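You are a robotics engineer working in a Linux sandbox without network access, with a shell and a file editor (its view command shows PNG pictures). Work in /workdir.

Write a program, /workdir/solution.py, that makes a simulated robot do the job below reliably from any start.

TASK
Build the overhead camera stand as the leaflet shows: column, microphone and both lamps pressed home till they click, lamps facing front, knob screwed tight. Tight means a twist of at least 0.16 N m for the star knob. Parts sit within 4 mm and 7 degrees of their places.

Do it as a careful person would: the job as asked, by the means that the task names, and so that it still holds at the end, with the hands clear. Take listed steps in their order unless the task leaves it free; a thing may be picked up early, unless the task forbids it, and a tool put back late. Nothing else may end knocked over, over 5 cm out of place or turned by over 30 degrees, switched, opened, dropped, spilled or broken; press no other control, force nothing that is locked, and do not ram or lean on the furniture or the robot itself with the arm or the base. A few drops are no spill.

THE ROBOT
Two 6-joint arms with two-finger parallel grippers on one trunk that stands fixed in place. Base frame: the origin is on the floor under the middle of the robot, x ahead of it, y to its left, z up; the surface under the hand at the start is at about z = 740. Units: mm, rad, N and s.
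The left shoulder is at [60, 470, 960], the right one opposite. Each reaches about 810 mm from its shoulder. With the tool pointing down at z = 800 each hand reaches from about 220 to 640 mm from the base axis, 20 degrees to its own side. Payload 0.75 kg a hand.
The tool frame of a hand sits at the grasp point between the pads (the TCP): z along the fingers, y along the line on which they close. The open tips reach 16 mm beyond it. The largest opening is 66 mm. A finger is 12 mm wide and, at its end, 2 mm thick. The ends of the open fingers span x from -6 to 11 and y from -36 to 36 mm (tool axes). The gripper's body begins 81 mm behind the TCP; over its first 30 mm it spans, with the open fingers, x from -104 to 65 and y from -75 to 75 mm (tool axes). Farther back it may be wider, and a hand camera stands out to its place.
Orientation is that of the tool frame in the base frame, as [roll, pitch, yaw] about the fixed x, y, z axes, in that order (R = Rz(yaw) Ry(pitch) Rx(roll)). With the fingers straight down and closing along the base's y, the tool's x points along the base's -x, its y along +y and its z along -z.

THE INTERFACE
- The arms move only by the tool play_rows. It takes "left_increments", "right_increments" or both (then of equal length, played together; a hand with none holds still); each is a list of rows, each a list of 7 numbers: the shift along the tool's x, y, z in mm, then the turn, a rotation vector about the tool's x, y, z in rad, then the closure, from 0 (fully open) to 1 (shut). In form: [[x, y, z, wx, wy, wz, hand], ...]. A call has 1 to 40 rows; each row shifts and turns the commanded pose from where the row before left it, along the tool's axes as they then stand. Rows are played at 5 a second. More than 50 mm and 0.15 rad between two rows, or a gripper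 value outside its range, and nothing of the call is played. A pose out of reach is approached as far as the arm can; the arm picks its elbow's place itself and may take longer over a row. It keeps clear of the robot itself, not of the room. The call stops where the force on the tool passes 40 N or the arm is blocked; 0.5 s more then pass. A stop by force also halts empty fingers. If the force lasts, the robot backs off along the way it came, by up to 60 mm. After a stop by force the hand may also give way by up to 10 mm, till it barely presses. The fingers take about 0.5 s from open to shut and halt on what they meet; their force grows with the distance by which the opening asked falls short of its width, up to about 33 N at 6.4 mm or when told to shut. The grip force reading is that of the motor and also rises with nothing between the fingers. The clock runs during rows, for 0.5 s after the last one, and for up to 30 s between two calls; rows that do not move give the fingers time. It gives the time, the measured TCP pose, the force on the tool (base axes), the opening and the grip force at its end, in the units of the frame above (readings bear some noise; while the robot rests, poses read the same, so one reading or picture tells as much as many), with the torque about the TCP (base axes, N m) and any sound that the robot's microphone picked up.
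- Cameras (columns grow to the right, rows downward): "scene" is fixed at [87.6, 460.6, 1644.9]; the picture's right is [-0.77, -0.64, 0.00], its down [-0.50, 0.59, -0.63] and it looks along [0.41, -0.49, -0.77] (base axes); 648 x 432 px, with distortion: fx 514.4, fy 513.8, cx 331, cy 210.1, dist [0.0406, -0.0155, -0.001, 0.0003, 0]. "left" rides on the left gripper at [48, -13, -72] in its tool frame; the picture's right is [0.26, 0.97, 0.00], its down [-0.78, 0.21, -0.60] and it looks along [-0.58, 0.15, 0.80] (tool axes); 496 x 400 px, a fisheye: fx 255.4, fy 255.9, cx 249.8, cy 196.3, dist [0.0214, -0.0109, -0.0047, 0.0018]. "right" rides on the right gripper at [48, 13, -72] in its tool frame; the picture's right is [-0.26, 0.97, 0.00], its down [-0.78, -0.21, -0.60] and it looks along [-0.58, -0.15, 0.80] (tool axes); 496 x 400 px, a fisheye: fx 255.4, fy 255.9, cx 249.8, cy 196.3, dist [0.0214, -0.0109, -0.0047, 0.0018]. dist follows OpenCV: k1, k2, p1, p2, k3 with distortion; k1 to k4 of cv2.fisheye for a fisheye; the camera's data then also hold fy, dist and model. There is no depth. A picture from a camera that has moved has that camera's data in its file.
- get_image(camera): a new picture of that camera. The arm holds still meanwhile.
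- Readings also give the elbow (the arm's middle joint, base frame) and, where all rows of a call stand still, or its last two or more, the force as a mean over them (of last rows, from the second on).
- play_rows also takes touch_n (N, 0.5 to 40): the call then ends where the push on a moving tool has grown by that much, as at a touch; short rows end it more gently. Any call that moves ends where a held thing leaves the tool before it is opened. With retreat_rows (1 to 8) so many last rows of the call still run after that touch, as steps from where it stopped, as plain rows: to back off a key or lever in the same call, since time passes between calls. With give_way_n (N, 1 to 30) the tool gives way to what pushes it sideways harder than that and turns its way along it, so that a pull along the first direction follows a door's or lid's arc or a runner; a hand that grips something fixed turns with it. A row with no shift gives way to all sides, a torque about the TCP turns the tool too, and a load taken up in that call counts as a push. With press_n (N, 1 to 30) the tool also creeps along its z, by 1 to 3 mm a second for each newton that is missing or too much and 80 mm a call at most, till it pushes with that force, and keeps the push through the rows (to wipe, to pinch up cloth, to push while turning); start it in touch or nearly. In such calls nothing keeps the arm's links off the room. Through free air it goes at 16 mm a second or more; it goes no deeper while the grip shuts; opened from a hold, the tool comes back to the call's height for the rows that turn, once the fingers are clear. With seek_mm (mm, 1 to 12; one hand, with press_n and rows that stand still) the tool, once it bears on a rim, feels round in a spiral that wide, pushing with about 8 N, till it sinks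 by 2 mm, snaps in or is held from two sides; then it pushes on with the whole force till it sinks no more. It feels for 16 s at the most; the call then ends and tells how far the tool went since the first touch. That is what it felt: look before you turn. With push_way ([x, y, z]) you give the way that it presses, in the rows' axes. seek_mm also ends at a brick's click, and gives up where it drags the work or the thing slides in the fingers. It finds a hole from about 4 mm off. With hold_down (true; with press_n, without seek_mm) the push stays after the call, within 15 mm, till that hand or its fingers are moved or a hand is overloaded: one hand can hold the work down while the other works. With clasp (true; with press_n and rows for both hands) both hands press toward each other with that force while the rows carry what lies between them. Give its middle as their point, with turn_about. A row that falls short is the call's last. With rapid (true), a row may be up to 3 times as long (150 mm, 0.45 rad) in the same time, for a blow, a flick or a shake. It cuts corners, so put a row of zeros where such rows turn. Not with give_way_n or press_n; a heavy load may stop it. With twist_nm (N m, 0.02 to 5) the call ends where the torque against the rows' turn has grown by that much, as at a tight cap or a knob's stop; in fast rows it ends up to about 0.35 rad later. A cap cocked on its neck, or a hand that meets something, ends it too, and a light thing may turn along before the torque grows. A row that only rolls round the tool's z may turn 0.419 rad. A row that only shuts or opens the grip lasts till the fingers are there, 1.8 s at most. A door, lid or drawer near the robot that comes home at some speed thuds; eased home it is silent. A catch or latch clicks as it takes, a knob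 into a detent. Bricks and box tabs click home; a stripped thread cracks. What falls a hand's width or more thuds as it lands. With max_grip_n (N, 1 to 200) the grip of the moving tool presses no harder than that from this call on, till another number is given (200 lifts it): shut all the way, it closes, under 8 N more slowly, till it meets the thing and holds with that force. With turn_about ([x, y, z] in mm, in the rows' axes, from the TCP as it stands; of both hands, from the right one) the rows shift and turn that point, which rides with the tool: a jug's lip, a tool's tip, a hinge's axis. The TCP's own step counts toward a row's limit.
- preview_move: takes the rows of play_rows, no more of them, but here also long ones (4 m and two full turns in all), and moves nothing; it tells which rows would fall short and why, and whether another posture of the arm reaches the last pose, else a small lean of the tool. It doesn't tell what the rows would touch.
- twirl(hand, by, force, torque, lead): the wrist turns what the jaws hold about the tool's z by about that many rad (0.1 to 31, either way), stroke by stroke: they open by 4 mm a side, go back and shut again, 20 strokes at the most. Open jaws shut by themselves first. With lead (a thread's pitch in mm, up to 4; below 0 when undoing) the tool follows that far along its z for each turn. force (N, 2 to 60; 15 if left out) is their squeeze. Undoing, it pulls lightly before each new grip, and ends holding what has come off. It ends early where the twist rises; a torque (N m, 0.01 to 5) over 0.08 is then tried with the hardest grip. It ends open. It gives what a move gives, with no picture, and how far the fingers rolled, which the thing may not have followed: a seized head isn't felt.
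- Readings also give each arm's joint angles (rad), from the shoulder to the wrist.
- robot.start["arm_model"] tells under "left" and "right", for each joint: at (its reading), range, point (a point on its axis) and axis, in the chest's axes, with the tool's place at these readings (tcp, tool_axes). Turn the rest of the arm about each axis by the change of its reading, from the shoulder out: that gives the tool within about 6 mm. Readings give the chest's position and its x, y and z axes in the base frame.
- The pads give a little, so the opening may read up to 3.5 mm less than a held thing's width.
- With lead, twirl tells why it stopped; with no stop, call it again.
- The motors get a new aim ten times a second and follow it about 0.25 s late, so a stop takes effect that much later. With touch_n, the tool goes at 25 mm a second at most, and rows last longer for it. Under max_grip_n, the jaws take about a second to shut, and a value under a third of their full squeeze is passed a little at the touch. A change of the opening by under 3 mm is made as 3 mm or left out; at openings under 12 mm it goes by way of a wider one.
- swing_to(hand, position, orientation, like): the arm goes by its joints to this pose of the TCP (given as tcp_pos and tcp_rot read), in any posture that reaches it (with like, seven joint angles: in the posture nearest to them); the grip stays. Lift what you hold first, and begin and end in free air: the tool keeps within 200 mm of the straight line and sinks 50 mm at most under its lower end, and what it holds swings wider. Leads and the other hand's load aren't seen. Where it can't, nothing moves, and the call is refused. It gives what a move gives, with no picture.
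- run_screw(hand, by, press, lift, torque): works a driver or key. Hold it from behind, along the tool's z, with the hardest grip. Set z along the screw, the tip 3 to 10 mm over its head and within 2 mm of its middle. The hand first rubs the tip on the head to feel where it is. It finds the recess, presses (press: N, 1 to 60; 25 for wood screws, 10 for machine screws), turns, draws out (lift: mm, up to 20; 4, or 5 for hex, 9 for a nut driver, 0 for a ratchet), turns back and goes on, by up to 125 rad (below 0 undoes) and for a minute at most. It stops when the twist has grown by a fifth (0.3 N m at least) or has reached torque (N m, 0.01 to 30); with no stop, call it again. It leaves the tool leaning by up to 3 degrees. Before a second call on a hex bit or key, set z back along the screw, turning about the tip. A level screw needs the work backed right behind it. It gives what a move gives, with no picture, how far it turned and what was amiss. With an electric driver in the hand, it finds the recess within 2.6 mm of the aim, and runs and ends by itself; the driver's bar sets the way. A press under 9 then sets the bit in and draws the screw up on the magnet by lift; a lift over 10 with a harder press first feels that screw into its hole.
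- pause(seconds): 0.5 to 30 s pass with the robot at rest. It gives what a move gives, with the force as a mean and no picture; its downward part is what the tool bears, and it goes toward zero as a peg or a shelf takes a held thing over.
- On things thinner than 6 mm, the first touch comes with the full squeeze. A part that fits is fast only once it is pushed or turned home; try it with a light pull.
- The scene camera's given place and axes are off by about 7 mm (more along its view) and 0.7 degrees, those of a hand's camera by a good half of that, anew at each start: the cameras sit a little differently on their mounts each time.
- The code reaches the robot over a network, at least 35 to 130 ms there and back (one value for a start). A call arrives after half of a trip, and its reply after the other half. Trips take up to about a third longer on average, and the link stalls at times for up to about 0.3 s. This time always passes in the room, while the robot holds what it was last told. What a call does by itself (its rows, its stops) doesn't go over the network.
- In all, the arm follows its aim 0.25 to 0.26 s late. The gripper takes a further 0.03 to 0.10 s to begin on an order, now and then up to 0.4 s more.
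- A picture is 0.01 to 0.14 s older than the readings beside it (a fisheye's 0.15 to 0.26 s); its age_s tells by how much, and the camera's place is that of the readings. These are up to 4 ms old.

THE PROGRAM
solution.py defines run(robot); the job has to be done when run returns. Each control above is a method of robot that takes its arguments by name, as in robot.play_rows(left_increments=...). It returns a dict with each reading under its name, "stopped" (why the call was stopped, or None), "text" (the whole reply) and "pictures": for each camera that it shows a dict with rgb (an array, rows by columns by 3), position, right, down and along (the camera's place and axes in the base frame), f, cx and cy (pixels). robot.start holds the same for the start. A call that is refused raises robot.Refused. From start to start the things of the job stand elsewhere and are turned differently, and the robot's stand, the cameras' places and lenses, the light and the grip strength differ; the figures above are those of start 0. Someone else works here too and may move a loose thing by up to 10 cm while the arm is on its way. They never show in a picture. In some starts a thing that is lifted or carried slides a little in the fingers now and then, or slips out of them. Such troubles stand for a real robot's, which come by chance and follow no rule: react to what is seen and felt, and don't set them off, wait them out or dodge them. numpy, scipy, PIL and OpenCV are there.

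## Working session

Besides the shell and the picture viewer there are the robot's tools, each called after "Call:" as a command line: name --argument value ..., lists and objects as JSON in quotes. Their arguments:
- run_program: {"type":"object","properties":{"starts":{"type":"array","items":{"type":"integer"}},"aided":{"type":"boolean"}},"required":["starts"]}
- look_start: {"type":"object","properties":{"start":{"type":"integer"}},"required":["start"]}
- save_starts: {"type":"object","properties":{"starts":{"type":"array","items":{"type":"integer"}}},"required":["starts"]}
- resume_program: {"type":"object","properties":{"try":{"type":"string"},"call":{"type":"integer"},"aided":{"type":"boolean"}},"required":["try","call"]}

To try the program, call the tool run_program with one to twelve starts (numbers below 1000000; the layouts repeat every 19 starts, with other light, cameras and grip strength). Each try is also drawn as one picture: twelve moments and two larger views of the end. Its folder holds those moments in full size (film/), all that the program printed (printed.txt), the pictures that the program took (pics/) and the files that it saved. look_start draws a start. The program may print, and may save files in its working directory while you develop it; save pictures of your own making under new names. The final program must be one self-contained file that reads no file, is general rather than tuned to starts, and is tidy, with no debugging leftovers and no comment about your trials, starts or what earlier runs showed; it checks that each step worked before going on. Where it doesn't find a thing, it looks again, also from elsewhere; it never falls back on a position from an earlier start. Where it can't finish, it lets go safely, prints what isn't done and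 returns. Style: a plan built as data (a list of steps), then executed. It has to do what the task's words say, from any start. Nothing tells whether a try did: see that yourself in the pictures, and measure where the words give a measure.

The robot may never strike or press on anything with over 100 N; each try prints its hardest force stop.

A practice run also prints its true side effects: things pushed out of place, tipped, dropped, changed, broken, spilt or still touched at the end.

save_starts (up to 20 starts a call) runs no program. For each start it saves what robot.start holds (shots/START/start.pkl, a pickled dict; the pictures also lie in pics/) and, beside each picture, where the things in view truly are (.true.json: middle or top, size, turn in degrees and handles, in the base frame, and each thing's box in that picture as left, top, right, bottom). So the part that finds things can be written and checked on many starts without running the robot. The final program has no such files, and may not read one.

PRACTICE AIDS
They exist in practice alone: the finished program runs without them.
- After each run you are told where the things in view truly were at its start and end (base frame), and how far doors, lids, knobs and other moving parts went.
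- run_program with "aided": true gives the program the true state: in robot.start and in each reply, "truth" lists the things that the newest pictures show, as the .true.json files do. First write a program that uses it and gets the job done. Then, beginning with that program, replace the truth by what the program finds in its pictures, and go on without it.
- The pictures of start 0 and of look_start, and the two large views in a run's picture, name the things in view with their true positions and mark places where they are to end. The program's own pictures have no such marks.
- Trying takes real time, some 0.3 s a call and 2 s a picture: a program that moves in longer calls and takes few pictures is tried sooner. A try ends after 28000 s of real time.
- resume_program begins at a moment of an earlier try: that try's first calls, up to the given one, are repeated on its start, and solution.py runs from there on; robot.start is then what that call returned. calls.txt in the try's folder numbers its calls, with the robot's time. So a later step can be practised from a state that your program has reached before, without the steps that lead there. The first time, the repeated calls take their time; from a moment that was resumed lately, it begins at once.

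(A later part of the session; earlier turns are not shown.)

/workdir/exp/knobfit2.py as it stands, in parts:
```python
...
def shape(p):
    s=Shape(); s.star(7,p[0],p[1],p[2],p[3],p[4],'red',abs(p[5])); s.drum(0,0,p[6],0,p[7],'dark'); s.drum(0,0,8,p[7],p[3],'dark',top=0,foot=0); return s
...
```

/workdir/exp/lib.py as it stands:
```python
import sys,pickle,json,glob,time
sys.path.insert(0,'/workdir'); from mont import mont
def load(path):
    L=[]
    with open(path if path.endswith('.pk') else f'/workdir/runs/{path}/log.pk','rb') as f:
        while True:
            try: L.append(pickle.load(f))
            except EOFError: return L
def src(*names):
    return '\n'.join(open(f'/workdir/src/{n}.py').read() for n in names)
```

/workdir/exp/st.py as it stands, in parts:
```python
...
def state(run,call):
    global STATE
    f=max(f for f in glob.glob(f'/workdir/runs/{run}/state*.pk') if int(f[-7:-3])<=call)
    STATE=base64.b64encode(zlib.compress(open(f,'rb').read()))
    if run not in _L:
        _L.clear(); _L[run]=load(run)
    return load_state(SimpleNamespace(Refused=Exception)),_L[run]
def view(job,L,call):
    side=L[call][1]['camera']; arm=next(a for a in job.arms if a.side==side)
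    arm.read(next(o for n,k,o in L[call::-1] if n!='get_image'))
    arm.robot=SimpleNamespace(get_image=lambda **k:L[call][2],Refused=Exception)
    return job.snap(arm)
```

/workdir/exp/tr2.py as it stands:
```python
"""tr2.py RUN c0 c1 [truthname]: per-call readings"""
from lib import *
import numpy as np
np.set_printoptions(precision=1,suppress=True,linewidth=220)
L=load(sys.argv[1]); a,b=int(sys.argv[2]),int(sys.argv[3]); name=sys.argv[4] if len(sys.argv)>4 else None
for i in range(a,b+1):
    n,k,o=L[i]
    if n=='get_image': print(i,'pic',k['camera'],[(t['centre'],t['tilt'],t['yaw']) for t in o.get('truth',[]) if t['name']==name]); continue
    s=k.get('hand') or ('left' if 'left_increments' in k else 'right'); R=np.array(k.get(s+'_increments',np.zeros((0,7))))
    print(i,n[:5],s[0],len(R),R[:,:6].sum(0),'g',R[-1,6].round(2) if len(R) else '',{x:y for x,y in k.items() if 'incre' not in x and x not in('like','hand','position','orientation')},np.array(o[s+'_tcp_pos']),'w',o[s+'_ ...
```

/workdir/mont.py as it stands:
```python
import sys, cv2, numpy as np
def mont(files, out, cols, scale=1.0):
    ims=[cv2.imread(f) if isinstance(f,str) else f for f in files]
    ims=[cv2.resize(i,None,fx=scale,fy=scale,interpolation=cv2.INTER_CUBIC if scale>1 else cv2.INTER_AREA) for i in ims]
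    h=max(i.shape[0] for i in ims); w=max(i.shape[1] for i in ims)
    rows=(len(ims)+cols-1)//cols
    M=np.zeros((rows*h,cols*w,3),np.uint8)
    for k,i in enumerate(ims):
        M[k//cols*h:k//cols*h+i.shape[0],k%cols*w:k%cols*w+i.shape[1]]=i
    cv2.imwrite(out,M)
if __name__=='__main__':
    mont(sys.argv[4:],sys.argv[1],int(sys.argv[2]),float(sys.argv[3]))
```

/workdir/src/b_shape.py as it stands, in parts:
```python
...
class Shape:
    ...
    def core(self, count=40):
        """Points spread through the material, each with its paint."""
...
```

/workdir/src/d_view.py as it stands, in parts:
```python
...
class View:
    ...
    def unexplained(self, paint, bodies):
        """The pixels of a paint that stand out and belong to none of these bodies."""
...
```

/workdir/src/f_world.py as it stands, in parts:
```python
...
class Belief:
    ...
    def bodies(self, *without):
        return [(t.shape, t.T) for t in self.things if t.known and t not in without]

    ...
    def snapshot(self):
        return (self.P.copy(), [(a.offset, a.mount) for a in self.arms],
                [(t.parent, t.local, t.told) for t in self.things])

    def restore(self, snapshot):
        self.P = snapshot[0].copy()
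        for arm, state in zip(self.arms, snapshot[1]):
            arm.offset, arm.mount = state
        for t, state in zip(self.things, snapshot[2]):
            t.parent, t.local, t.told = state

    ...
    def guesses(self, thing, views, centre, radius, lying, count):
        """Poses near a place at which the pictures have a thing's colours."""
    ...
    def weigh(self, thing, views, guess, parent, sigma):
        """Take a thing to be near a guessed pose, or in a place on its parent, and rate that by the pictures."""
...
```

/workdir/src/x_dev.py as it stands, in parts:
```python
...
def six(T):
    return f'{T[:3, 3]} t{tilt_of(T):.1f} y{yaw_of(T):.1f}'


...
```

View /workdir/runs/016_start34/film.png

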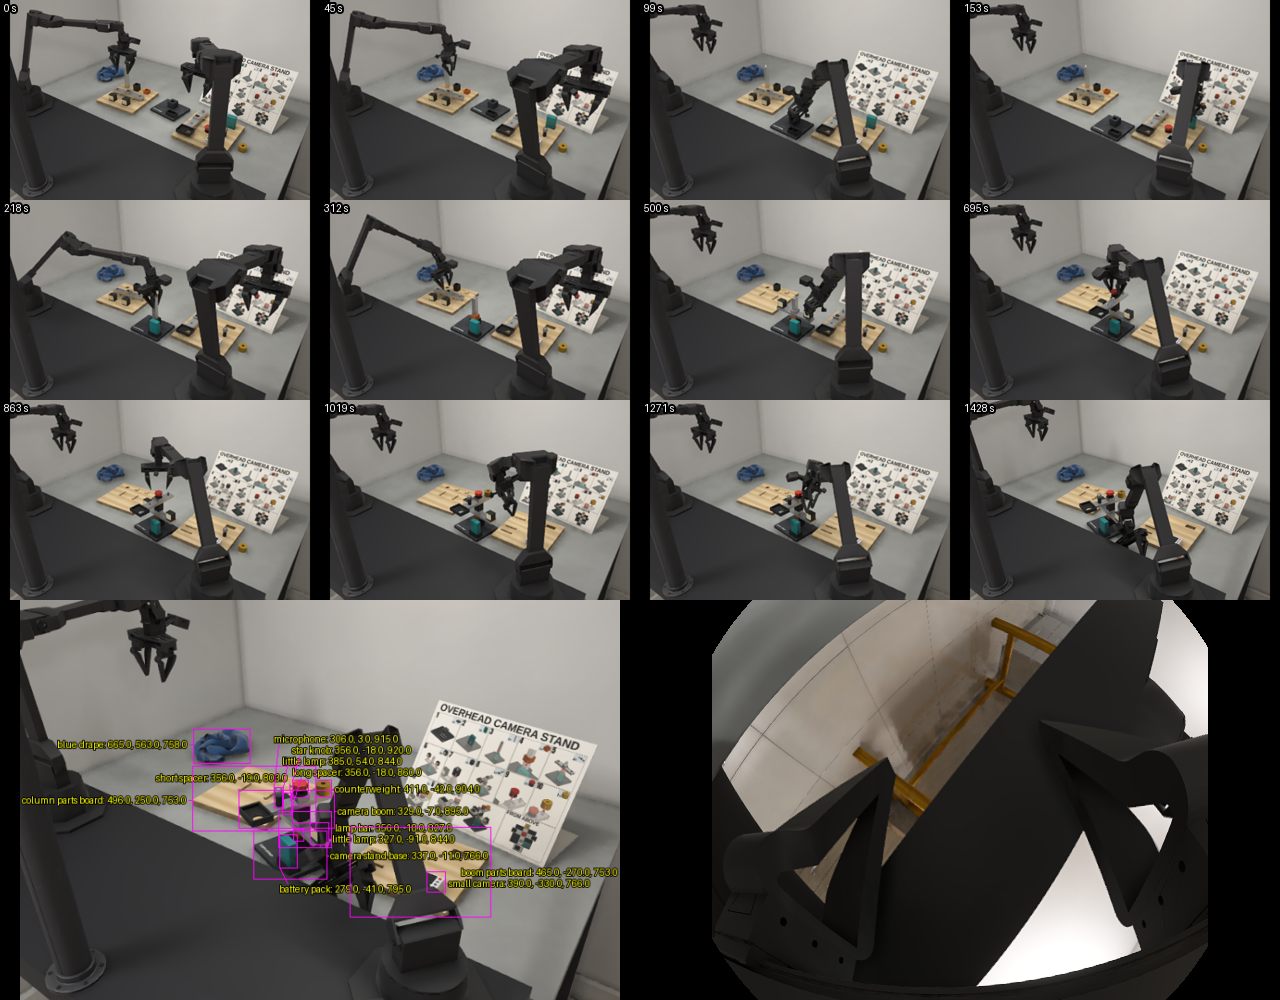

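```bash
cd /workdir/exp; python3 tr2.py 016_start34 490 501 'small camera' | cut -c1-220; python3 tr2.py 016_start39 538 544 'small camera' | cut -c1-220; cd ..; python3 mont.py tmp/m.png 2 0.8 runs/016_start34/v0493.jpg runs/016_start34/v0498.jpg runs/016_start34/v0500.jpg runs/016_start34/v0533.jpg
```

```text
490 play_ r 7 [ 0.   0.2 21.7 -0.  -0.  -0. ] g 0.12 {} [ 389.8 -328.7  790.2] w 58.0 F [0.5 0.4 1.8]   [([390.0, -330.0, 766.0], 0, -90.0)]
491 play_ r 3 [0. 0. 0. 0. 0. 0.] g 1.0 {} [ 389.8 -328.7  789.9] w 41.2 F [1.  0.5 5.6]   [([389.0, -330.0, 766.0], 0, -90.0)]
492 play_ r 8 [ -2.3  -7.7 -45.4   0.   -0.    0. ] g 1.0 {} [ 389.1 -329.3  820.1] w 41.2 F [-0.6  0.3 -3.1]   [([388.0, -330.0, 797.0], 0, -90.0)]
493 pic right [([388.0, -330.0, 797.0], 0, -90.0)]
494 play_ r 38 [-288.   135.  -120.4   -0.     0.     0.2] g 1.0 {} [ 389.8 -327.9  994.6] w 0.0 F [-1.3 -1.1 -1.9] thud stopped in row 14 (right hand): the held thing lef [([390.0, -330.0, 766.0], 0, -90.0)]
495 swing r 0 [0. 0. 0. 0. 0. 0.] g  {} [ 389.5 -327.9  994.9] w 0.0 F [-2.4 -0.7 -1.6]   [([390.0, -330.0, 766.0], 0, -90.0)]
496 play_ r 13 [30.1 30.2 30.5  0.  -0.   0.5] g 1.0 {} [ 355.9 -352.5  962.1] w 0.0 F [3.2 1.1 0.1]   [([390.0, -330.0, 766.0], 0, -90.0)]
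497 play_ r 3 [0. 0. 0. 0. 0. 0.] g 0.0 {} [ 356.  -353.5  962.1] w 65.7 F [ 2.7  1.9 -0.1]   [([390.0, -330.0, 766.0], 0, -90.0)]
498 pic right [([390.0, -330.0, 766.0], 0, -90.0)]
499 play_ r 36 [ 3.3 92.8  8.2  0.2 -0.1  1.8] g 0.0 {} [ 331.6 -244.6  937.9] w 65.7 F [-1.8 -2.6  0.9]   [([390.0, -330.0, 766.0], 0, -90.0)]
500 pic right [([390.0, -330.0, 766.0], 0, -90.0)]
501 play_ r 20 [118.6  22.5  49.4  -0.2   0.3  -1.1] g 0.0 {} [ 230.1 -197.8  870. ] w 65.7 F [0.7 0.9 1.3]   [([390.0, -330.0, 766.0], 0, -90.0)]
538 play_ r 5 [-0.4  0.1 23.2  0.   0.   0. ] g 0.12 {} [ 451.9 -327.   814.5] w 58.0 F [1.1 0.1 1.5]   [([449.0, -328.0, 766.0], 0, -91.0)]
539 pic right [([449.0, -328.0, 766.0], 0, -91.0)]
540 play_ r 7 [ 1.3  0.2 22.4 -0.   0.   0. ] g 0.12 {} [ 450.7 -326.5  792.6] w 58.0 F [1.3 0.9 2. ]   [([449.0, -328.0, 766.0], 0, -91.0)]
541 play_ r 3 [0. 0. 0. 0. 0. 0.] g 1.0 {} [ 450.6 -326.4  792.1] w 41.2 F [ 2.7  0.7 10.5]   [([450.0, -328.0, 767.0], 0, -91.0)]
542 play_ r 8 [ -7.3  -7.1 -49.3   0.   -0.   -0. ] g 1.0 {} [ 449.4 -325.2  822.6] w 0.0 F [-1.3 -1.1 -2.2]  stopped in row 7 (right hand): the held thing left [([447.0, -328.0, 766.0], 0, -90.0)]
543 swing r 0 [0. 0. 0. 0. 0. 0.] g  {} [ 449.5 -325.1  823. ] w 0.0 F [-0.9 -0.3  0.4]   [([447.0, -328.0, 766.0], 0, -90.0)]
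544 play_ r 13 [  28.7   31.6 -152.9    0.    -0.     0.5] g 1.0 {} [ 412.8 -353.2  965.8] w 0.0 F [-0.5 -0.2 -3.3]   [([447.0, -328.0, 766.0], 0, -90.0)]
```

View /workdir/tmp/m.png

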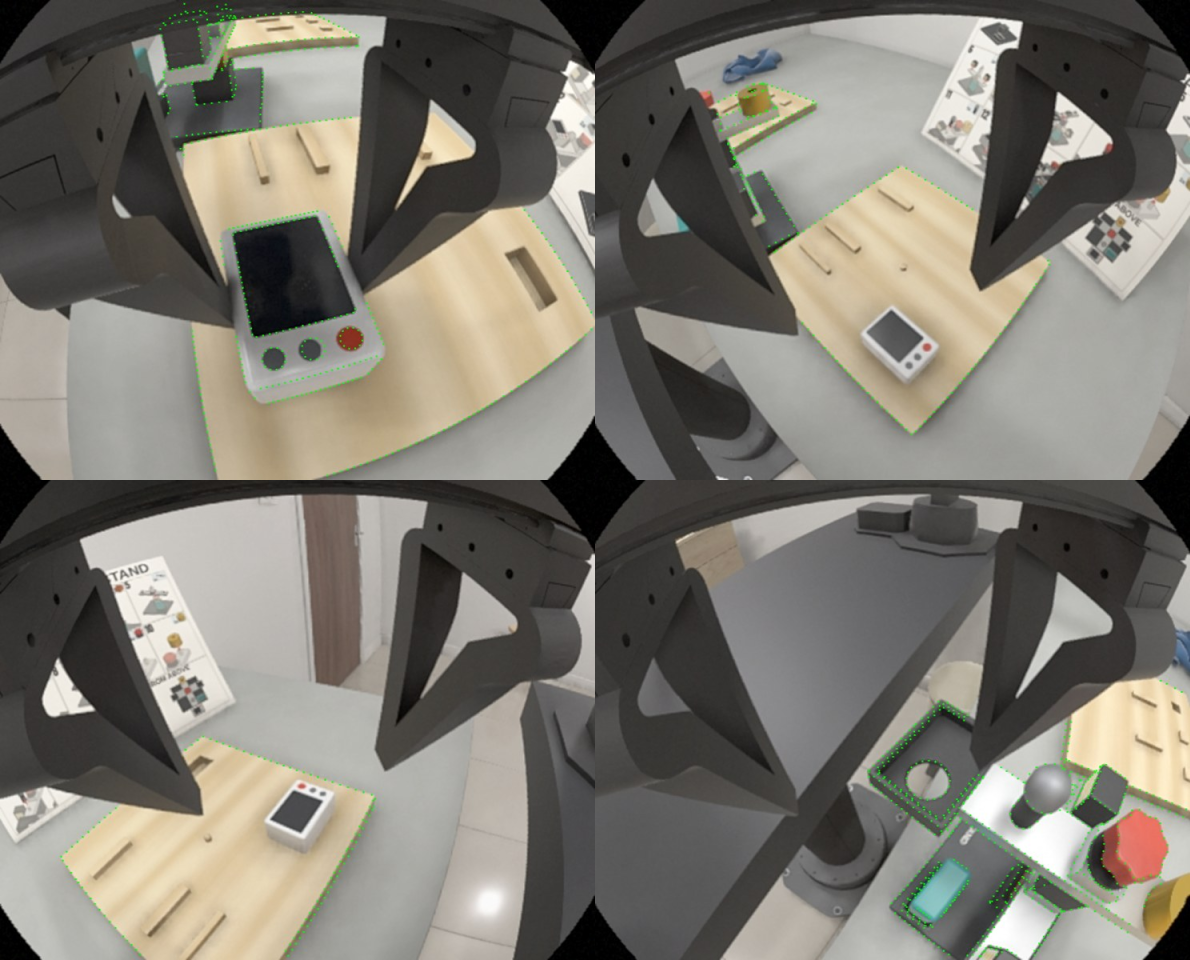

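```bash
cd /workdir/exp; cat st.py; cat ../src/e_parts.py
```

```text
"""current sources + a run's saved state: job,L=state(run,call); v=view(job,L,call)"""
import sys; sys.path.insert(0,'/workdir/exp')
from lib import *
exec(src('a_geom','b_shape','c_arm','d_view','e_parts','f_world','g_plan','h_job','i_job'))
np.set_printoptions(precision=1,suppress=True,linewidth=200)
_c=open('/workdir/src/x_dev.py').read(); exec(_c[_c.index('def six'):_c.index('def hook')]); exec(_c[_c.index('def load_state'):_c.index('TRUE =')])
import base64,zlib
_L={}
def state(run,call):
    global STATE
    f=max(f for f in glob.glob(f'/workdir/runs/{run}/state*.pk') if int(f[-7:-3])<=call)
    STATE=base64.b64encode(zlib.compress(open(f,'rb').read()))
    if run not in _L:
        _L.clear(); _L[run]=load(run)
    return load_state(SimpleNamespace(Refused=Exception)),_L[run]
def view(job,L,call):
    side=L[call][1]['camera']; arm=next(a for a in job.arms if a.side==side)
    arm.read(next(o for n,k,o in L[call::-1] if n!='get_image'))
    arm.robot=SimpleNamespace(get_image=lambda **k:L[call][2],Refused=Exception)
    return job.snap(arm)
# ---------------------------------------------------------------- the kit
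# Every part has z up from its foot and its front toward -y, as it sits in the finished stand.
TABLE, BOARD, TABLE_EDGE = 740.0, 18.0, 219.0


def kit_shapes():
    kit = {name: Shape() for name in ('base', 'battery', 'column', 'short spacer', 'long spacer', 'lamp bar',
                                      'lamp', 'boom', 'knob', 'counterweight', 'microphone', 'camera')}
    kit['board'] = Shape(3.0)
    kit['board'].box(0, 0, 250, 250, 0, BOARD, 'wood', foot=0.5)
    s = kit['base']
    s.box(0, 0, 160, 140, 0, 16, 'dark', fillet=3.8, foot=0.5)
    s.box(0, 20, 39.8, 39.8, 16, 52, 'dark', hole=(20.7, 20.7, 18, 1.9))
    s.box(48.1, -45, 53.6, 31.7, 16, 36, 'dark', hole=(45.5, 23.6, 18, 1.8))
    kit['battery'].box(0, 0, 44, 22, 0, 75, 'teal', fillet=4)
    kit['column'].box(0, 0, 20, 20, 0, 146, 'metal')
    kit['column'].drum(0, 0, 3.6, 146, 160, 'metal', side=0.5, top=0.5, foot=0)
    kit['short spacer'].box(0, 0, 29.8, 29.8, 0, 22, 'orange', hole=(20.9, 20.9, -1, 1.4))
    kit['long spacer'].box(0, 0, 29.7, 29.7, 0, 40, 'dark', hole=(20.9, 20.9, -1, 1.4))
    s = kit['lamp bar']
    s.box(0, 0, 194, 36, 0, 12, 'metal')
    s.box(0, 0, 30.7, 30.7, 12, 26, 'metal', hole=(20.9, 20.9, -1, 1.4))
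    for x in (-78, 78):
        s.box(x, 0, 8.9, 8.9, 12, 19.7, 'metal', weight=0.6)
    kit['lamp'].box(0, 0, 35.8, 28, 0, 36.2, 'dark', fillet=2)
    kit['lamp'].patch((-15.3, -14, 5.3), (15.3, -14, 32.5), 'light')
    s = kit['boom']
    s.box(0, -3.1, 36, 166, 0, 12, 'metal')
    s.box(0, 0, 30.7, 30.7, 12, 26, 'metal', hole=(20.9, 20.9, -1, 1.4))
    s.drum(0, 60, 4.9, 12, 28.6, 'metal')
    s.drum(0, -55, 3.9, 12, 20, 'metal')
    s.box(0, -112.1, 69.8, 52, 0, 15.7, 'dark', hole=(61.7, 43.8, 4, 1.4))
    s.ring(12, -112.1, 4, 12.9, 1, -1)
    s = kit['knob']
    s.star(7, 18, 15.6, 0.2, 13.1, 27.1, 'red', fillet=2)
    s.drum(0, 0, 16.1, 0, 3.7, 'dark', top=0, foot=1.5, side=0)
    s.drum(0, 0, 8, 3.7, 13.1, 'dark', top=0, foot=0)
    kit['counterweight'].drum(0, 0, 17.9, 0, 24, 'yellow', bore=5.2)
    kit['microphone'].drum(0, 0, 7.7, 0, 26.3, 'dark', top=0)
    kit['microphone'].ball(34.3, 11.3, 'metal')
    s = kit['camera']
    s.box(0, 0, 60, 42, 0, 28, 'white', fillet=3)
    s.patch((-26.2, -15.9, 28), (14.2, 15.9, 28), None)
    s.drum(12, 0, 11, -11, 0, 'dark', top=0)
    for y in (-11.5, 0, 11.5):
        s.drum(21.8, y, 3.3, 27, 28.1, 'red' if y > 0 else None, foot=0, side=0)
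    return kit


SHAPES = kit_shapes()

# For each kind: how many times it looks the same in a full turn (0 if round), and the ways
# in which it can lie, each as a turn from upright about its own x or y.
UPRIGHT, ON_BACK, ON_FRONT, ON_SIDE, OTHER_SIDE, INVERTED = (EX, 0), (EX, -90), (EX, 90), (EY, 90), (EY, -90), (EY, 180)
HABITS = {
    'board': (4, [UPRIGHT]),
    'base': (1, [UPRIGHT]),
    'boom': (1, [UPRIGHT, INVERTED, ON_SIDE, OTHER_SIDE]),
    'lamp bar': (2, [UPRIGHT, INVERTED, ON_BACK]),
    'camera': (1, [UPRIGHT, INVERTED, ON_BACK, ON_FRONT, ON_SIDE, OTHER_SIDE]),
    'battery': (2, [UPRIGHT, ON_BACK, ON_SIDE]),
    'knob': (0, [UPRIGHT, INVERTED, ON_BACK]),
    'counterweight': (0, [UPRIGHT, ON_BACK, (EX, 40)]),
    'short spacer': (4, [UPRIGHT, ON_BACK]),
    'column': (4, [UPRIGHT, ON_BACK]),
    'lamp': (1, [UPRIGHT, ON_BACK, ON_FRONT]),
    'long spacer': (4, [UPRIGHT, ON_BACK]),
    'microphone': (0, [UPRIGHT, (EX, 85)]),
}

# The parts in the order in which they are looked for: kind, board, and the nest that the board has for it.
NESTS = {
    'boom': ('boom', 'right', (-80, 36, 26)),
    'lamp bar': ('lamp bar', 'left', (0, 5, 26)),
    'camera': ('camera', 'right', (60, -75, 18)),
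    'column': ('column', 'left', (-70, 85, 4)),
    'left lamp': ('lamp', 'left', (-45, -75, 18)),
    'right lamp': ('lamp', 'left', (45, -75, 18)),
    'battery': ('battery', 'right', (70, 85, 4)),
    'knob': ('knob', 'right', (0, -5, 18)),
    'counterweight': ('counterweight', 'right', (0, 85, 18)),
    'short spacer': ('short spacer', 'left', (70, 85, 18)),
    'long spacer': ('long spacer', 'left', (0, 85, 18)),
    'microphone': ('microphone', 'right', (75, 5, 18)),
}

# Where a part is gripped, best first: the axes along which the fingers may close ('r' for any way across a
# round part), its width there, and the middle of the grip.
GRIPS = {
    'base': [('xy', 39.6, (0, 20, 36)), ('y', 31.7, (48, -45, 31))],
    'battery': [('y', 22, (0, 0, 56)), ('x', 44, (0, 0, 56))],
    'column': [('xy', 20, (0, 0, 100)), ('xy', 20, (0, 0, 125))],
    'short spacer': [('xy', 29.6, (0, 0, 12)), ('xy', 29.6, (0, 0, 15))],
    'long spacer': [('xy', 29.6, (0, 0, 26)), ('xy', 29.6, (0, 0, 31))],
    'lamp bar': [('y', 36, (0, 0, 7)), ('x', 31, (0, 0, 22))],
    'boom': [('x', 36, (0, 0, 7)), ('y', 31, (0, 0, 22))],
    'lamp': [('x', 36, (0, 0, 22)), ('y', 28, (0, 0, 22))],
    'knob': [('r', 34.6, (0, 0, 20))],
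    'counterweight': [('r', 35.8, (0, 0, 13)), ('r', 35.8, (0, 0, 16))],
    'microphone': [('r', 15.4, (0, 0, 12)), ('r', 22.4, (0, 0, 34.3))],
    'camera': [('y', 42, (0, 0, 23.5)), ('y', 42, (0, 0, 15))],
}
GROUND = ('board', 'base')
SIDED = ('lamp', 'camera')
REVERSIBLE = ('battery', 'short spacer', 'long spacer', 'counterweight')


def twins(kind):
    """The turns about its upright axis that leave a part looking the same."""
    fold = HABITS[kind][0] or 24
    return [flat(0, 0, 0, 360 * i / fold) for i in range(fold)]


def stances(kind):
    """The poses in which a part can lie on the plane z = 0, with its middle over the origin."""
    shape, poses = SHAPES[kind], []
    for axis, degrees in HABITS[kind][1]:
        T = pose(R=turn(axis, degrees))
        foot = carry(T, shape.skin)[:, 2].min() if degrees else 0.0
        poses.append(shifted(T, -carry(T, shape.bounds.mean(0)) * [1, 1, 0] - foot * EZ))
    return poses


# ---------------------------------------------------------------- the gripper
PAD, TIP = np.array([3.0, 0, 9]), np.array([3.0, 0, 16])


@lru_cache(64)
def hand_points(opening, outward):
    """Points on the hand, in the tool's axes."""
    fingers = [(x, side * (opening / 2 + y), 16 - d) for d in (0, 4, 9, 15, 22, 30, 39, 49, 60, 71, 83, 95)
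               for x in np.linspace(-2.5 - min(0.36 * d, 29.5), 8.5 + min(0.28 * d, 18.5), 3)
               for y in np.linspace(0, 2 + min(0.42 * d, 36), 3) for side in (-1, 1)]
    blocks = [((-32, -75, -100), (22, 75, -81), 9), ((-38, -35, -225), (30, 35, -100), 16),
              ((-104, -26, -140), (-35, 26, -93), 12), ((38, -13 * outward - 12, -92), (65, -13 * outward + 12, -66), 10)]
    return np.vstack([fingers, *[Solid('box', lo, hi).skin(pitch) for lo, hi, pitch in blocks]])


def finger_pieces(opening):
    """Corner points of the convex pieces that make up both fingers, in the tool's axes."""
    heel = [(-32.5, 8.5, -68.5), (-12.4, 35.4, -68.5)]
    wedge = [(x, y, 16) for x in (-1.8, 7.9) for y in (0.1, 1.6)] + [(18.5, 24.8, -37), (15.9, 4.8, -28.8)]
    bulge = [(16.6 + 10 * np.cos(a), y, -49.4 + 10 * np.sin(a)) for a in np.arange(12) * np.pi / 6 for y in (7.8, 26.4)]
    carriage = list(product((-32, 20), (6, 45), (-66, -80)))
    return [(np.array(piece) + [0, opening / 2, 0]) * [1, side, 1]
            for piece in (wedge + heel, bulge + heel, bulge + carriage) for side in (-1, 1)]


def fingers_shape(opening, camera):
    """The outline of the fingers' pointed ends."""
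    shape = Shape(1.5)
    for piece in finger_pieces(opening)[:2]:
        for a, b in rim(piece, camera):
            low, high = sorted((a, b), key=lambda p: p[2])
            if high[2] > 0:
                low = high + (low - high) * min(1.0, 42 / max(high[2] - low[2], 1))
                sight = unit(camera[:3, 3] - high)
                shape.line(low, high, sight, sight)
    return shape


def mask_fingers(view):
    tool = view.T @ inv(view.arm.mount)
    mask = np.zeros_like(view.free)
    share = np.linspace(0, 1, 8)[:, None]
    for piece in finger_pieces(view.opening):
        border = np.vstack([a + share * (b - a) for a, b in rim(piece, view.arm.mount)])
        cv2.fillPoly(mask, [np.rint(view.pixels(carry(tool, border))).astype(np.int32)], 1)
    view.free[cv2.dilate(mask, disc(9)) > 0] = 0
```

```bash
cd /workdir; cat src/d_view.py
```

```text
# ---------------------------------------------------------------- pictures
GREYS = ('metal', 'white')


class View:
    """One picture, its lens, and the camera's pose as far as it is known."""

    def __init__(self, picture):
        self.rgb = np.asarray(picture['rgb'])
        self.height, self.width = self.rgb.shape[:2]
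        self.focal = np.array([picture['f'], picture.get('fy', picture['f'])], float)
        self.centre = np.array([picture['cx'], picture['cy']], float)
        self.dist = np.array(picture.get('dist', np.zeros(5)), float)
        self.fisheye = picture.get('model') == 'fisheye'
        axes = np.array([picture[k] for k in ('right', 'down', 'along')], float).T
        self.T = pose(picture['position'], Rotation.from_matrix(axes).as_matrix())
        self.smooth = cv2.GaussianBlur(self.rgb.astype(np.float32), (0, 0), 0.7)
        self.free = np.zeros((self.height, self.width), np.uint8)
        self.free[3:-3, 3:-3] = 1
        if self.fisheye:
            v, u = np.indices(self.free.shape)
            self.free[np.hypot(u - self.centre[0], v - self.centre[1]) > 1.03 * self.focal[0]] = 0

    def pixels(self, points):
        """Pixels of points in the outer frame."""
        x = (np.asarray(points, float) - self.T[:3, 3]) @ self.T[:3, :3]
        k = self.dist
        if self.fisheye:
            r = np.maximum(np.hypot(x[..., 0], x[..., 1]), 1e-9)
            t = np.minimum(np.arctan2(r, x[..., 2]), 1.6)
            s = t * t
            xy = x[..., :2] * (t * (1 + s * (k[0] + s * (k[1] + s * (k[2] + s * k[3])))) / r)[..., None]
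        else:
            a, b = np.moveaxis(np.clip(x[..., :2] / np.maximum(x[..., 2:], 1e-3), -1.2, 1.2), -1, 0)
            s = a * a + b * b
            g = 1 + s * (k[0] + s * (k[1] + s * k[4]))
            xy = np.stack([a * g + 2 * k[2] * a * b + k[3] * (s + 2 * a * a),
                           b * g + k[2] * (s + 2 * b * b) + 2 * k[3] * a * b], -1)
        return xy * self.focal + self.centre

    def rays(self, pixels):
        xy = (np.asarray(pixels, float).reshape(-1, 2) - self.centre) / self.focal
        k = self.dist
        if self.fisheye:
            r = np.maximum(np.linalg.norm(xy, axis=1), 1e-9)
            t = r
            for _ in range(4):
                s = t * t
                t = r / (1 + s * (k[0] + s * (k[1] + s * (k[2] + s * k[3]))))
            x = np.c_[xy * (np.sin(t) / r)[:, None], np.cos(t)]
        else:
            x = unit(np.c_[cv2.undistortPoints(xy[:, None], np.eye(3), k)[:, 0], np.ones(len(xy))])
        return x @ self.T[:3, :3].T

    def on_level(self, pixels, z):
        d = self.rays(pixels)
        return self.T[:3, 3] + d * ((z - self.T[2, 3]) / np.minimum(d[:, 2], -1e-3))[:, None]

    def at(self, image, uv):
        """An image's values at these pixels, zero outside."""
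        u, v = np.rint(uv[..., 0]).astype(int), np.rint(uv[..., 1]).astype(int)
        inside = (u >= 0) & (u < self.width) & (v >= 0) & (v < self.height)
        values = image[np.clip(v, 0, self.height - 1), np.clip(u, 0, self.width - 1)]
        return values * (inside if values.ndim == inside.ndim else inside[..., None])

    def sort_colours(self, cast=None):
        """Rate each pixel for each paint, against the table's grey. Gives the camera's colour cast."""
        log = np.log(self.smooth + 2)
        uv = np.mgrid[0:self.width:6, 0:self.height:6].reshape(2, -1).T
        spots = self.at(log, uv[(self.at(self.free, uv) > 0) & (self.rays(uv)[:, 2] < -0.25)])
        spots = spots if len(spots) > 50 else log[self.free > 0]
        spots = spots[spots[:, 1] > np.percentile(spots[:, 1], 88) - 0.42]
        if cast is None:
            tint = spots - spots[:, 1:2]
            cast = np.median(tint[tint[:, 2] > np.percentile(tint[:, 2], 45)], axis=0)
        log -= np.float32(cast + np.median(spots[:, 1]))
        a, b, light = log[..., 0] - log[..., 1], log[..., 2] - log[..., 1], log[..., 1]
        hue, vivid = np.degrees(np.arctan2(-b, a)), np.hypot(a, b)
        warm = ramp(0.5 * a - 0.85 * b, 0.10, 0.17)
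        grey = ramp(vivid, 0.3, 0.2) * (1 - warm)
        plain = np.clip(np.dstack([400 * a, 400 * b, 200 * light])[::3, ::3] + 128, 0, 255).astype(np.uint8)
        odd = cv2.absdiff(plain, cv2.medianBlur(plain, 31)).max(2)
        paints = dict(wood=warm * ramp(vivid, 0.62, 0.48) * ramp(hue, 30, 42) * ramp(light, -0.9, -0.6),
                      yellow=ramp(vivid, 0.42, 0.6) * ramp(np.abs(hue - 78), 19, 13),
                      orange=ramp(vivid, 0.34, 0.5) * ramp(np.abs(hue - 44), 19, 13),
                      red=ramp(vivid, 0.25, 0.45) * ramp(np.abs(hue - 6), 24, 15),
                      teal=ramp(-a, 0.12, 0.3) * ramp(np.abs(b), 0.32, 0.2),
                      dark=ramp(light, -0.25, -0.5) * ramp(vivid, 0.55, 0.4),
                      metal=np.maximum(grey, 0.35 * ramp(vivid, 0.4, 0.3)) * ramp(light, -0.95, -0.6),
                      white=np.maximum(grey, 0.35 * ramp(vivid, 0.4, 0.3)) * ramp(light, -0.7, -0.35),
                      light=ramp(light, -0.75, -0.4),
                      odd=cv2.resize(ramp(odd, 8, 24), (self.width, self.height)))
        self.paints = {name: (255 * rating).astype(np.uint8) for name, rating in paints.items()}
        return cast

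    def silhouette(self):
        """A copy that shows only the wood, without the gaps that the parts leave in it."""
        view = copy(self)
        wood = cv2.morphologyEx(self.paints['wood'] * self.free, cv2.MORPH_OPEN, disc(5))
        wood = cv2.morphologyEx(wood, cv2.MORPH_CLOSE, disc(45))
        view.smooth = cv2.GaussianBlur(np.dstack([wood] * 3).astype(np.float32), (0, 0), 1.2)
        view.paints = dict(self.paints, wood=wood)
        return view

    def border(self, solid, T):
        """The outline, in pixels, of the box round a solid."""
        corners = carry(T, list(product(*zip(solid.lo, solid.hi))))
        if (carry(inv(self.T), corners)[:, 2] < 3).any():
            return None
        share = np.linspace(0, 1, 5)[:, None]
        points = np.vstack([a + share * (b - a) for a, b in rim(corners, self.T)])
        return np.rint(self.pixels(points)).astype(np.int32)

    def unexplained(self, paint, bodies):
        """The pixels of a paint that stand out and belong to none of these bodies."""
        rating = self.paints[paint].copy()
        if paint in GREYS:
            rating = cv2.multiply(rating, self.paints['odd'], scale=1 / 255)
        alike = GREYS if paint in GREYS else (paint,)
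        for shape, T in bodies:
            for solid in shape.solids:
                border = self.border(solid, T) if solid.paint in alike else None
                if border is not None:
                    cv2.fillPoly(rating, [border], 0)
                    cv2.polylines(rating, [border], True, 0, 3)
        return rating

    def colours(self, shape, T, others):
        """How well the picture's colours bear out a shape, from 0 to 1."""
        uv = self.pixels(carry(T, shape.corners))
        lo, hi = uv.min(0), uv.max(0)
        lo, hi = np.maximum(lo - 0.15 * (hi - lo), 0), np.minimum(hi + 0.15 * (hi - lo), self.free.shape[::-1])
        uv = np.mgrid[lo[0]:hi[0]:28j, lo[1]:hi[1]:28j].reshape(2, -1).T
        uv = uv[self.at(self.free, uv) > 0]
        eye, rays = self.T[:3, 3], self.rays(uv)
        depth = shape.hit(carry(inv(T), eye), rays @ T[:3, :3])
        inside = np.isfinite(depth.min(0))
        shown = inside & ~self.hidden(eye + rays * np.minimum(depth.min(0), 1e4)[:, None], others)
        agree, count = 0.0, 0.0
        for i, solid in enumerate(shape.solids):
            if solid.paint:
                own = uv[shown & (depth.argmin(0) == i)]
                agree, count = agree + self.at(self.paints[solid.paint], own).sum() / 255, count + len(own)
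        paint = shape.solids[0].paint
        spill = 0 if paint in GREYS else self.at(self.unexplained(paint, others), uv[~inside]).sum() / 255
        return float(agree / max(count, 1)), float(spill / max(count, 1))

    def hidden(self, points, bodies, slack=1.2):
        """Which points lie behind one of the bodies, given as (shape, pose)."""
        eye = self.T[:3, 3]
        rays = points - eye
        reach = 1 - slack / np.linalg.norm(rays, axis=1)
        out = np.zeros(len(points), bool)
        for shape, T in bodies:
            if shape.solids and len(points):
                out |= shape.hit(carry(inv(T), eye), rays @ T[:3, :3]).min(0) < reach
        return out

    def in_line(self, shape, T, bodies):
        """Those of the bodies that may stand between the camera and a shape."""
        def cone(shape, T):
            sight = carry(T, shape.bounds.mean(0)) - self.T[:3, 3]
            return unit(sight), np.arcsin(shape.size / 2 / norm(sight)) if norm(sight) > shape.size / 2 else np.pi
        if not shape.solids:
            return []
        sight, width = cone(shape, T)
        return [body for body in bodies for other, extra in [cone(*body)]
                if np.arccos(np.clip(sight @ other, -1, 1)) < width + extra]

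    def marks(self, shape, T, others=(), spacing=3.5):
        """The points of a shape's lines that this picture shows."""
        rows = shape.outline(carry(inv(T), self.T[:3, 3]))
        index = np.nonzero(rows[:, 9] > 0)[0]
        rows = rows[index]
        X = carry(T, rows[:, :3])
        uv = self.pixels(X)
        step = self.pixels(X + 0.5 * rows[:, 3:6] @ T[:3, :3].T) - uv
        pitch = 2 * np.linalg.norm(step, axis=1) * shape.pitch
        stride = np.clip(np.rint(spacing / np.maximum(pitch, 0.1)), 1, 8).astype(int)
        keep = index % stride == 0
        keep[keep] = ~self.hidden(carry(T, rows[keep, 6:9]), [(shape, T)])
        whole = (rows[keep, 9] * stride[keep]).sum()
        keep &= self.at(self.free, uv) > 0
        keep[keep] = ~self.hidden(X[keep], others)
        X, uv, normal = X[keep], uv[keep], unit(step[keep])[:, ::-1] * [-1, 1]
        pull = np.stack([((self.pixels(X + 0.01 * e) - uv) * normal).sum(1) * 100 for e in np.eye(3)], 1)
        return SimpleNamespace(uv=uv, normal=normal, weight=rows[keep, 9], line=rows[keep, 10].astype(int),
                               share=(rows[keep, 9] * stride[keep]).sum() / max(whole, 1e-6),
                               scale=np.linalg.norm(pull, axis=1), pull=np.c_[pull, np.cross(X - T[:3, 3], pull)])

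    def edges(self, marks, reach):
        """Offsets along each mark's normal, and how strong an edge lies at each."""
        d = np.arange(-reach - 1, reach + 1.01, 0.5)
        spots = (marks.uv[:, None] + d[None, :, None] * marks.normal[:, None]).astype(np.float32)
        along = (marks.normal[:, None, ::-1] * [1, -1]).astype(np.float32)
        colour = sum(cv2.remap(self.smooth, spots + s * along, None, cv2.INTER_LINEAR,
                               borderMode=cv2.BORDER_REPLICATE) for s in (-1.2, 0, 1.2)) / 3
        slope = (colour[:, 2:] - colour[:, :-2]) / np.sqrt(colour[:, 1:-1].mean(2, keepdims=True) + 12)
        total, count = slope.copy(), np.ones(len(slope))
        same = (marks.line[1:] == marks.line[:-1]) & (np.linalg.norm(np.diff(marks.uv, axis=0), axis=1) < 9)
        total[1:] += slope[:-1] * same[:, None, None]
        total[:-1] += slope[1:] * same[:, None, None]
        count[1:] += same
        count[:-1] += same
        slope = total / count[:, None, None]
        grey = slope.mean(2, keepdims=True)
        strength = np.sqrt(grey[..., 0] ** 2 + 2.0 * ((slope - grey) ** 2).mean(2))
        strength *= self.at(self.free, spots[:, 1:-1])
        a, b, c = strength[:, :-2], strength[:, 1:-1], strength[:, 2:]
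        peak = (b > a) & (b >= c) & (a > 0) & (c > 0)
        return d[2:-2] + peak * 0.25 * (a - c) / np.minimum(a - 2 * b + c, -1e-6), peak * b

    def match(self, marks, width):
        """For each mark the offset of the likeliest edge, and how clear that edge is (0 to 1)."""
        d, strength = self.edges(marks, np.ceil(2.2 * width + 1))
        clear = clearness(strength)
        best = np.argmax(clear * strength ** 0.3 * np.exp(-0.5 * (d / width) ** 2), axis=1)
        rows = np.arange(len(d))
        return d[rows, best], clear[rows, best]

    def scan(self, marks, cover, rng):
        """Of the nudges that a covariance allows, the one that lays most marks on edges."""
        width = np.sqrt(((marks.pull @ cover) * marks.pull).sum(1)).mean()
        reach = np.ceil(min(3 * width + 3, 45))
        clear = clearness(self.edges(marks, reach)[1], 0.45).astype(np.float32)
        stiff = np.linalg.inv(cover)
        mean, rows = np.zeros(6), np.arange(len(clear))
        for blur in np.geomspace(max(1.0, width / 3), 0.8, 3):
            near = cv2.dilate(clear, np.ones((1, 2 * int(blur) + 1), np.uint8))
            near = cv2.blur(cv2.dilate(near, np.ones((1, 3), np.uint8)), (2 * int(blur) + 3, 1))
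            near[:, [0, -1]] = near.mean(1, keepdims=True)
            tries = mean + rng.standard_normal((500, 6)) @ np.linalg.cholesky(cover).T
            tries[0] = mean
            at = np.clip(np.rint(2 * (tries @ marks.pull.T + reach)).astype(int), 0, near.shape[1] - 1)
            score = near[rows, at] @ marks.weight / marks.weight.sum() - 0.004 * ((tries @ stiff) * tries).sum(1)
            best = tries[np.argsort(-score)[:20]]
            mean, cover = best[0], np.cov(best.T) + 0.02 * cover
        return mean

    def align(self, shape, start, cover, others=(), guess=None, seed=0):
        """Fit a shape to the picture's edges, from a pose known to within a covariance."""
        rng, stiff = np.random.default_rng(seed), np.linalg.inv(cover)
        T, search = start, cover
        if guess is not None:
            near = spread(3 + shape.size / 60, 50, 30, min(12, 900 / shape.size))
            T, search = guess, np.linalg.inv(stiff + np.diag(near ** -2.0))
        others = self.in_line(shape, T, others)
        for width in (0, 0, 1.8, 1.2, 1.0):
            marks = self.marks(shape, T, others)
            if len(marks.uv) < 8:
                return None
            if not width:
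                if np.sqrt(((marks.pull @ search) * marks.pull).sum(1)).mean() > 1.2:
                    T, search = nudged(T, self.scan(marks, search, rng)), search / 9
                continue
            grain = 0.55 + 0.16 * marks.scale
            offset, clear = self.match(marks, width * np.median(grain) / 0.8)
            trust = marks.weight * clear / grain ** 2 / (1 + 0.25 * np.bincount(marks.line)[marks.line])
            step, drift = np.zeros(6), gap(T, start)
            for _ in range(4):
                miss = (offset - marks.pull @ step) / grain
                weighted = marks.pull.T * trust / (1 + (miss / width) ** 2) ** 2
                knowledge = 2 * weighted @ marks.pull
                step = np.linalg.solve(knowledge + stiff, 2 * weighted @ offset - stiff @ drift)
            T = nudged(T, step)
        hit = clear * np.exp(-0.5 * ((offset - marks.pull @ step) / grain) ** 2)
        drift = gap(T, start)
        edges = float(hit @ marks.weight / marks.weight.sum())
        agree, spill = self.colours(shape, T, others) if shape.solids else (1.0, 0.0)
        return SimpleNamespace(T=T, knowledge=knowledge, edges=edges, agree=agree, spill=spill,
                               score=edges * agree, share=marks.share, count=float(marks.weight.sum()),
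                               surprise=float(np.sqrt(drift @ stiff @ drift)))


def ramp(x, zero, one):
    return np.clip((np.float32(x) - zero) / (one - zero), 0, 1)


def disc(size):
    return cv2.getStructuringElement(cv2.MORPH_ELLIPSE, (size, size))


def rim(points, camera):
    """The pairs of points between which the outline of their hull runs, seen from a camera."""
    x = carry(inv(camera), points)
    flat_view = (x[:, :2] / np.maximum(x[:, 2:], 2)).astype(np.float32)
    hull = points[cv2.convexHull(flat_view, returnPoints=False)[:, 0]]
    return list(zip(hull, np.roll(hull, -1, axis=0)))


def clearness(strength, faint=0.2):
    return strength ** 2 / (strength ** 2 + faint ** 2)
```

```bash
cd /workdir/exp; cat > /tmp/t.py <<'E'
from st import *
job,L=state('016_start34',494)
p=job.parts['camera']; print(p.known,p.place,p.origin[:3,3])
V=[view(job,L,c) for c in (498,500)]
for way in ((False,5),(True,12)):
    for g in job.guesses(p,V,p.place[:2],150,*way):
        b=job.snapshot(); s=job.weigh(p,V,g,None,None); print(six(g),'->',round(s,2),six(p.T)); job.restore(b)
b=job.snapshot(); s=job.weigh(p,V,p.origin,None,None); print(s,six(p.T))
im=np.hstack([v.unexplained('white',job.bodies(p)) for v in V]); cv2.imwrite('/workdir/tmp/m.png',im[::-1,::-1])
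print(p.shape.core(40))
E
PYTHONPATH=. python3 /tmp/t.py 2>&1 | cut -c1-300; grep -n "def core" -A22 ../src/b_shape.py
```

```text
Traceback (most recent call last):
  File "/tmp/t.py", line 1, in <module>
    from st import *
  File "/workdir/exp/st.py", line 3, in <module>
    from lib import *
  File "/workdir/exp/lib.py", line 2, in <module>
    sys.path.insert(0,'/workdir'); from mont import mont
                                   ^^^^^^^^^^^^^^^^^^^^^
  File "/workdir/mont.py", line 1, in <module>
    import sys, cv2, numpy as np
ModuleNotFoundError: No module named 'cv2'
167:    def core(self, count=40):
168-        """Points spread through the material, each with its paint."""
169-        solids = [s for s in self.solids if s.paint and s.half.min() > 3]
170-        shares = np.array([np.prod(np.sort(s.half)[1:]) for s in solids])
171-        rng, out = np.random.default_rng(0), []
172-        for s, share in zip(solids, shares / shares.sum()):
173-            points = s.mid + np.clip(rng.uniform(-1.3, 1.3, (400, 3)), -1, 1) * np.maximum(s.half - 2, 1)
174-            out += [(p, s.paint) for p in points[s.distance(points) < -0.9][:round(count * share)]]
175-        return out
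176-
177-    def outline(self, eye):
178-        """The lines that face the eye, in the shape's own axes: a row for each point, with its place,
179-        its direction, the place of the unrounded edge, a weight and the line's number."""
180-        L = self.packed
181-        P, D, n1, n2, r = L[:, 0:3], L[:, 3:6], L[:, 6:9], L[:, 9:12], L[:, 12:13]
182-        axis = P - r * (n1 + n2)
183-        sight = unit(eye - axis)
184-        a, b = (sight * n1).sum(1), (sight * n2).sum(1)
185-        graze = unit(np.cross(D, sight))
186-        graze *= np.sign((graze * (n1 + n2)).sum(1, keepdims=True))
187-        crease = np.minimum(a, b) > 0.05
188-        seen = axis + r * np.where(crease[:, None], unit(n1 + n2), graze)
189-        weight = L[:, 13] * (np.maximum(a, b) > 0.08) * np.where(crease & (r[:, 0] > 0.9), 0.4, 1.0)
```

View /workdir/tmp/m.png

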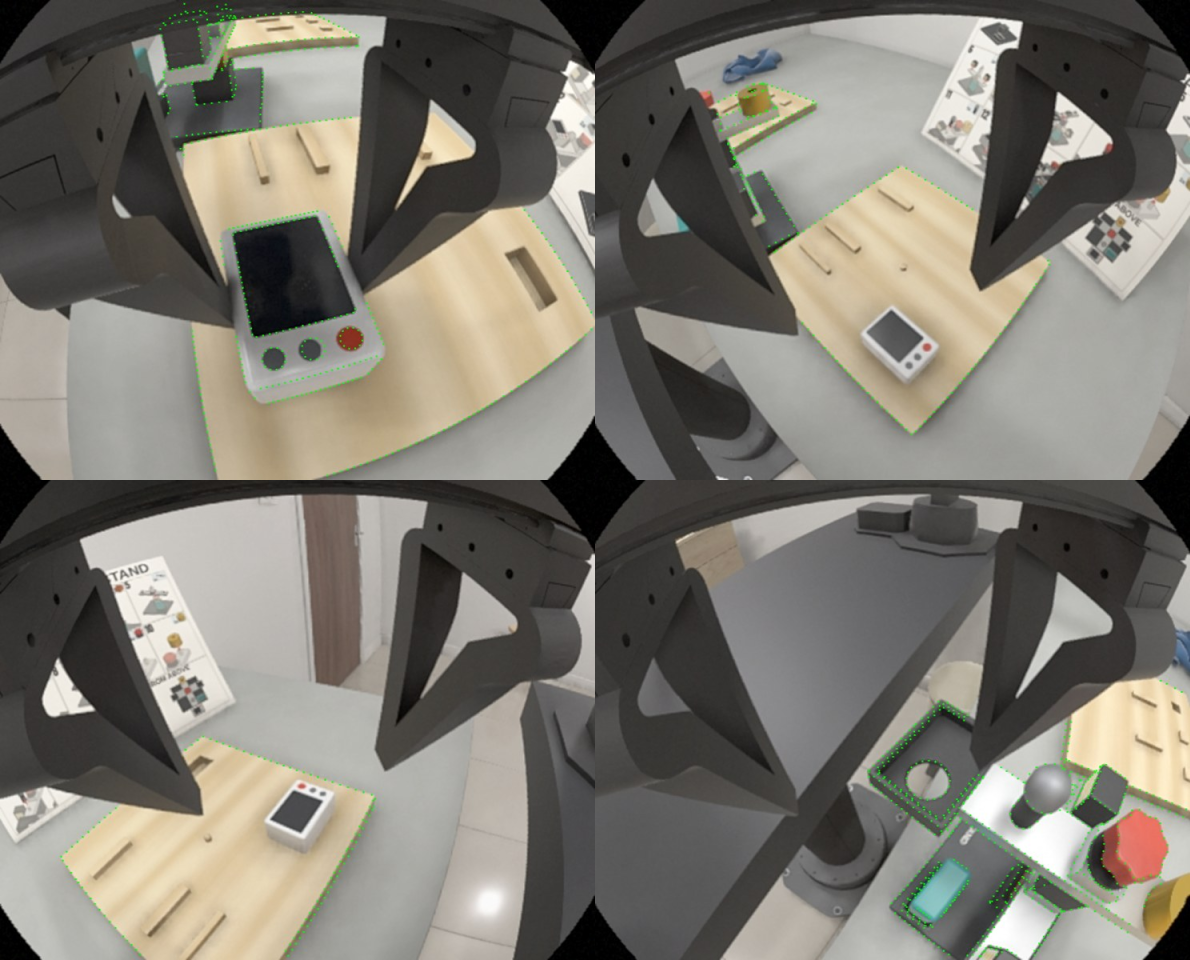

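```bash
cd /workdir/exp; echo $PYTHONPATH; PYTHONPATH=$PYTHONPATH:. python3 /tmp/t.py 2>&1 | cut -c1-200 | head -22
```

```text
False [ 392.5 -327.1  972.1] [ 393.6 -328.3  758.6]
[ 228.9 -174.6  740. ] t0.0 y-40.0 -> 0.17 [ 228.9 -174.6  740. ] t0.0 y-40.0
[ 236.9 -174.6  740. ] t0.0 y140.0 -> 0.1 [ 236.9 -174.6  740. ] t0.0 y140.0
[ 236.9 -186.6  740. ] t0.0 y0.0 -> 0.22 [ 236.9 -186.6  740. ] t0.0 y0.0
[ 252.9 -198.6  740. ] t0.0 y180.0 -> 0.16 [ 252.9 -198.6  740. ] t0.0 y180.0
[ 240.9 -178.6  740. ] t0.0 y100.0 -> 0.22 [ 240.9 -178.6  740. ] t0.0 y100.0
[ 239.4 -209.1  761. ] t90.0 y-40.0 -> 0.15 [ 239.4 -209.1  761. ] t90.0 y-40.0
[ 214.4 -188.1  770. ] t90.0 y-140.0 -> 0.24 [ 214.4 -188.1  770. ] t90.0 y-140.0
[ 214.4 -192.1  770. ] t90.0 y40.0 -> 0.26 [ 214.4 -192.1  770. ] t90.0 y40.0
[ 217.5 -194.9  761. ] t90.0 y120.0 -> 0.22 [ 217.5 -194.9  761. ] t90.0 y120.0
[ 209.5 -178.9  761. ] t90.0 y-60.0 -> 0.26 [ 209.5 -178.9  761. ] t90.0 y-60.0
[ 251.5 -227.   770. ] t90.0 y-100.0 -> 0.2 [ 251.5 -227.   770. ] t90.0 y-100.0
[ 248.7 -218.   770. ] t90.0 y60.0 -> 0.21 [ 248.7 -218.   770. ] t90.0 y60.0
[ 247.4 -221.1  761. ] t90.0 y140.0 -> 0.14 [ 247.4 -221.1  761. ] t90.0 y140.0
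[ 254.4 -228.1  770. ] t90.0 y-140.0 -> 0.16 [ 254.4 -228.1  770. ] t90.0 y-140.0
[ 254.4 -176.   761. ] t90.0 y140.0 -> 0.34 [ 252.3 -207.5  759.1] t90.3 y120.6
[ 251.5 -185.1  770. ] t90.0 y40.0 -> 0.38 [ 243.6 -192.6  769.8] t90.5 y156.6
[ 242.4 -203.   770. ] t90.0 y100.0 -> 0.31 [ 242.4 -203.   770. ] t90.0 y100.0
0.7831416523091831 [ 394.5 -328.6  759.3] t0.3 y-90.2
[(array([ 10. , -11.4,   2. ]), 'white'), (array([-28. ,  15.5,  26. ]), 'white'), (array([ 7.8, 11.3, 15.4]), 'white'), (array([28. , 15.6,  2. ]), 'white'), (array([ 26. , -19. ,  21.2]), 'white'), 
```

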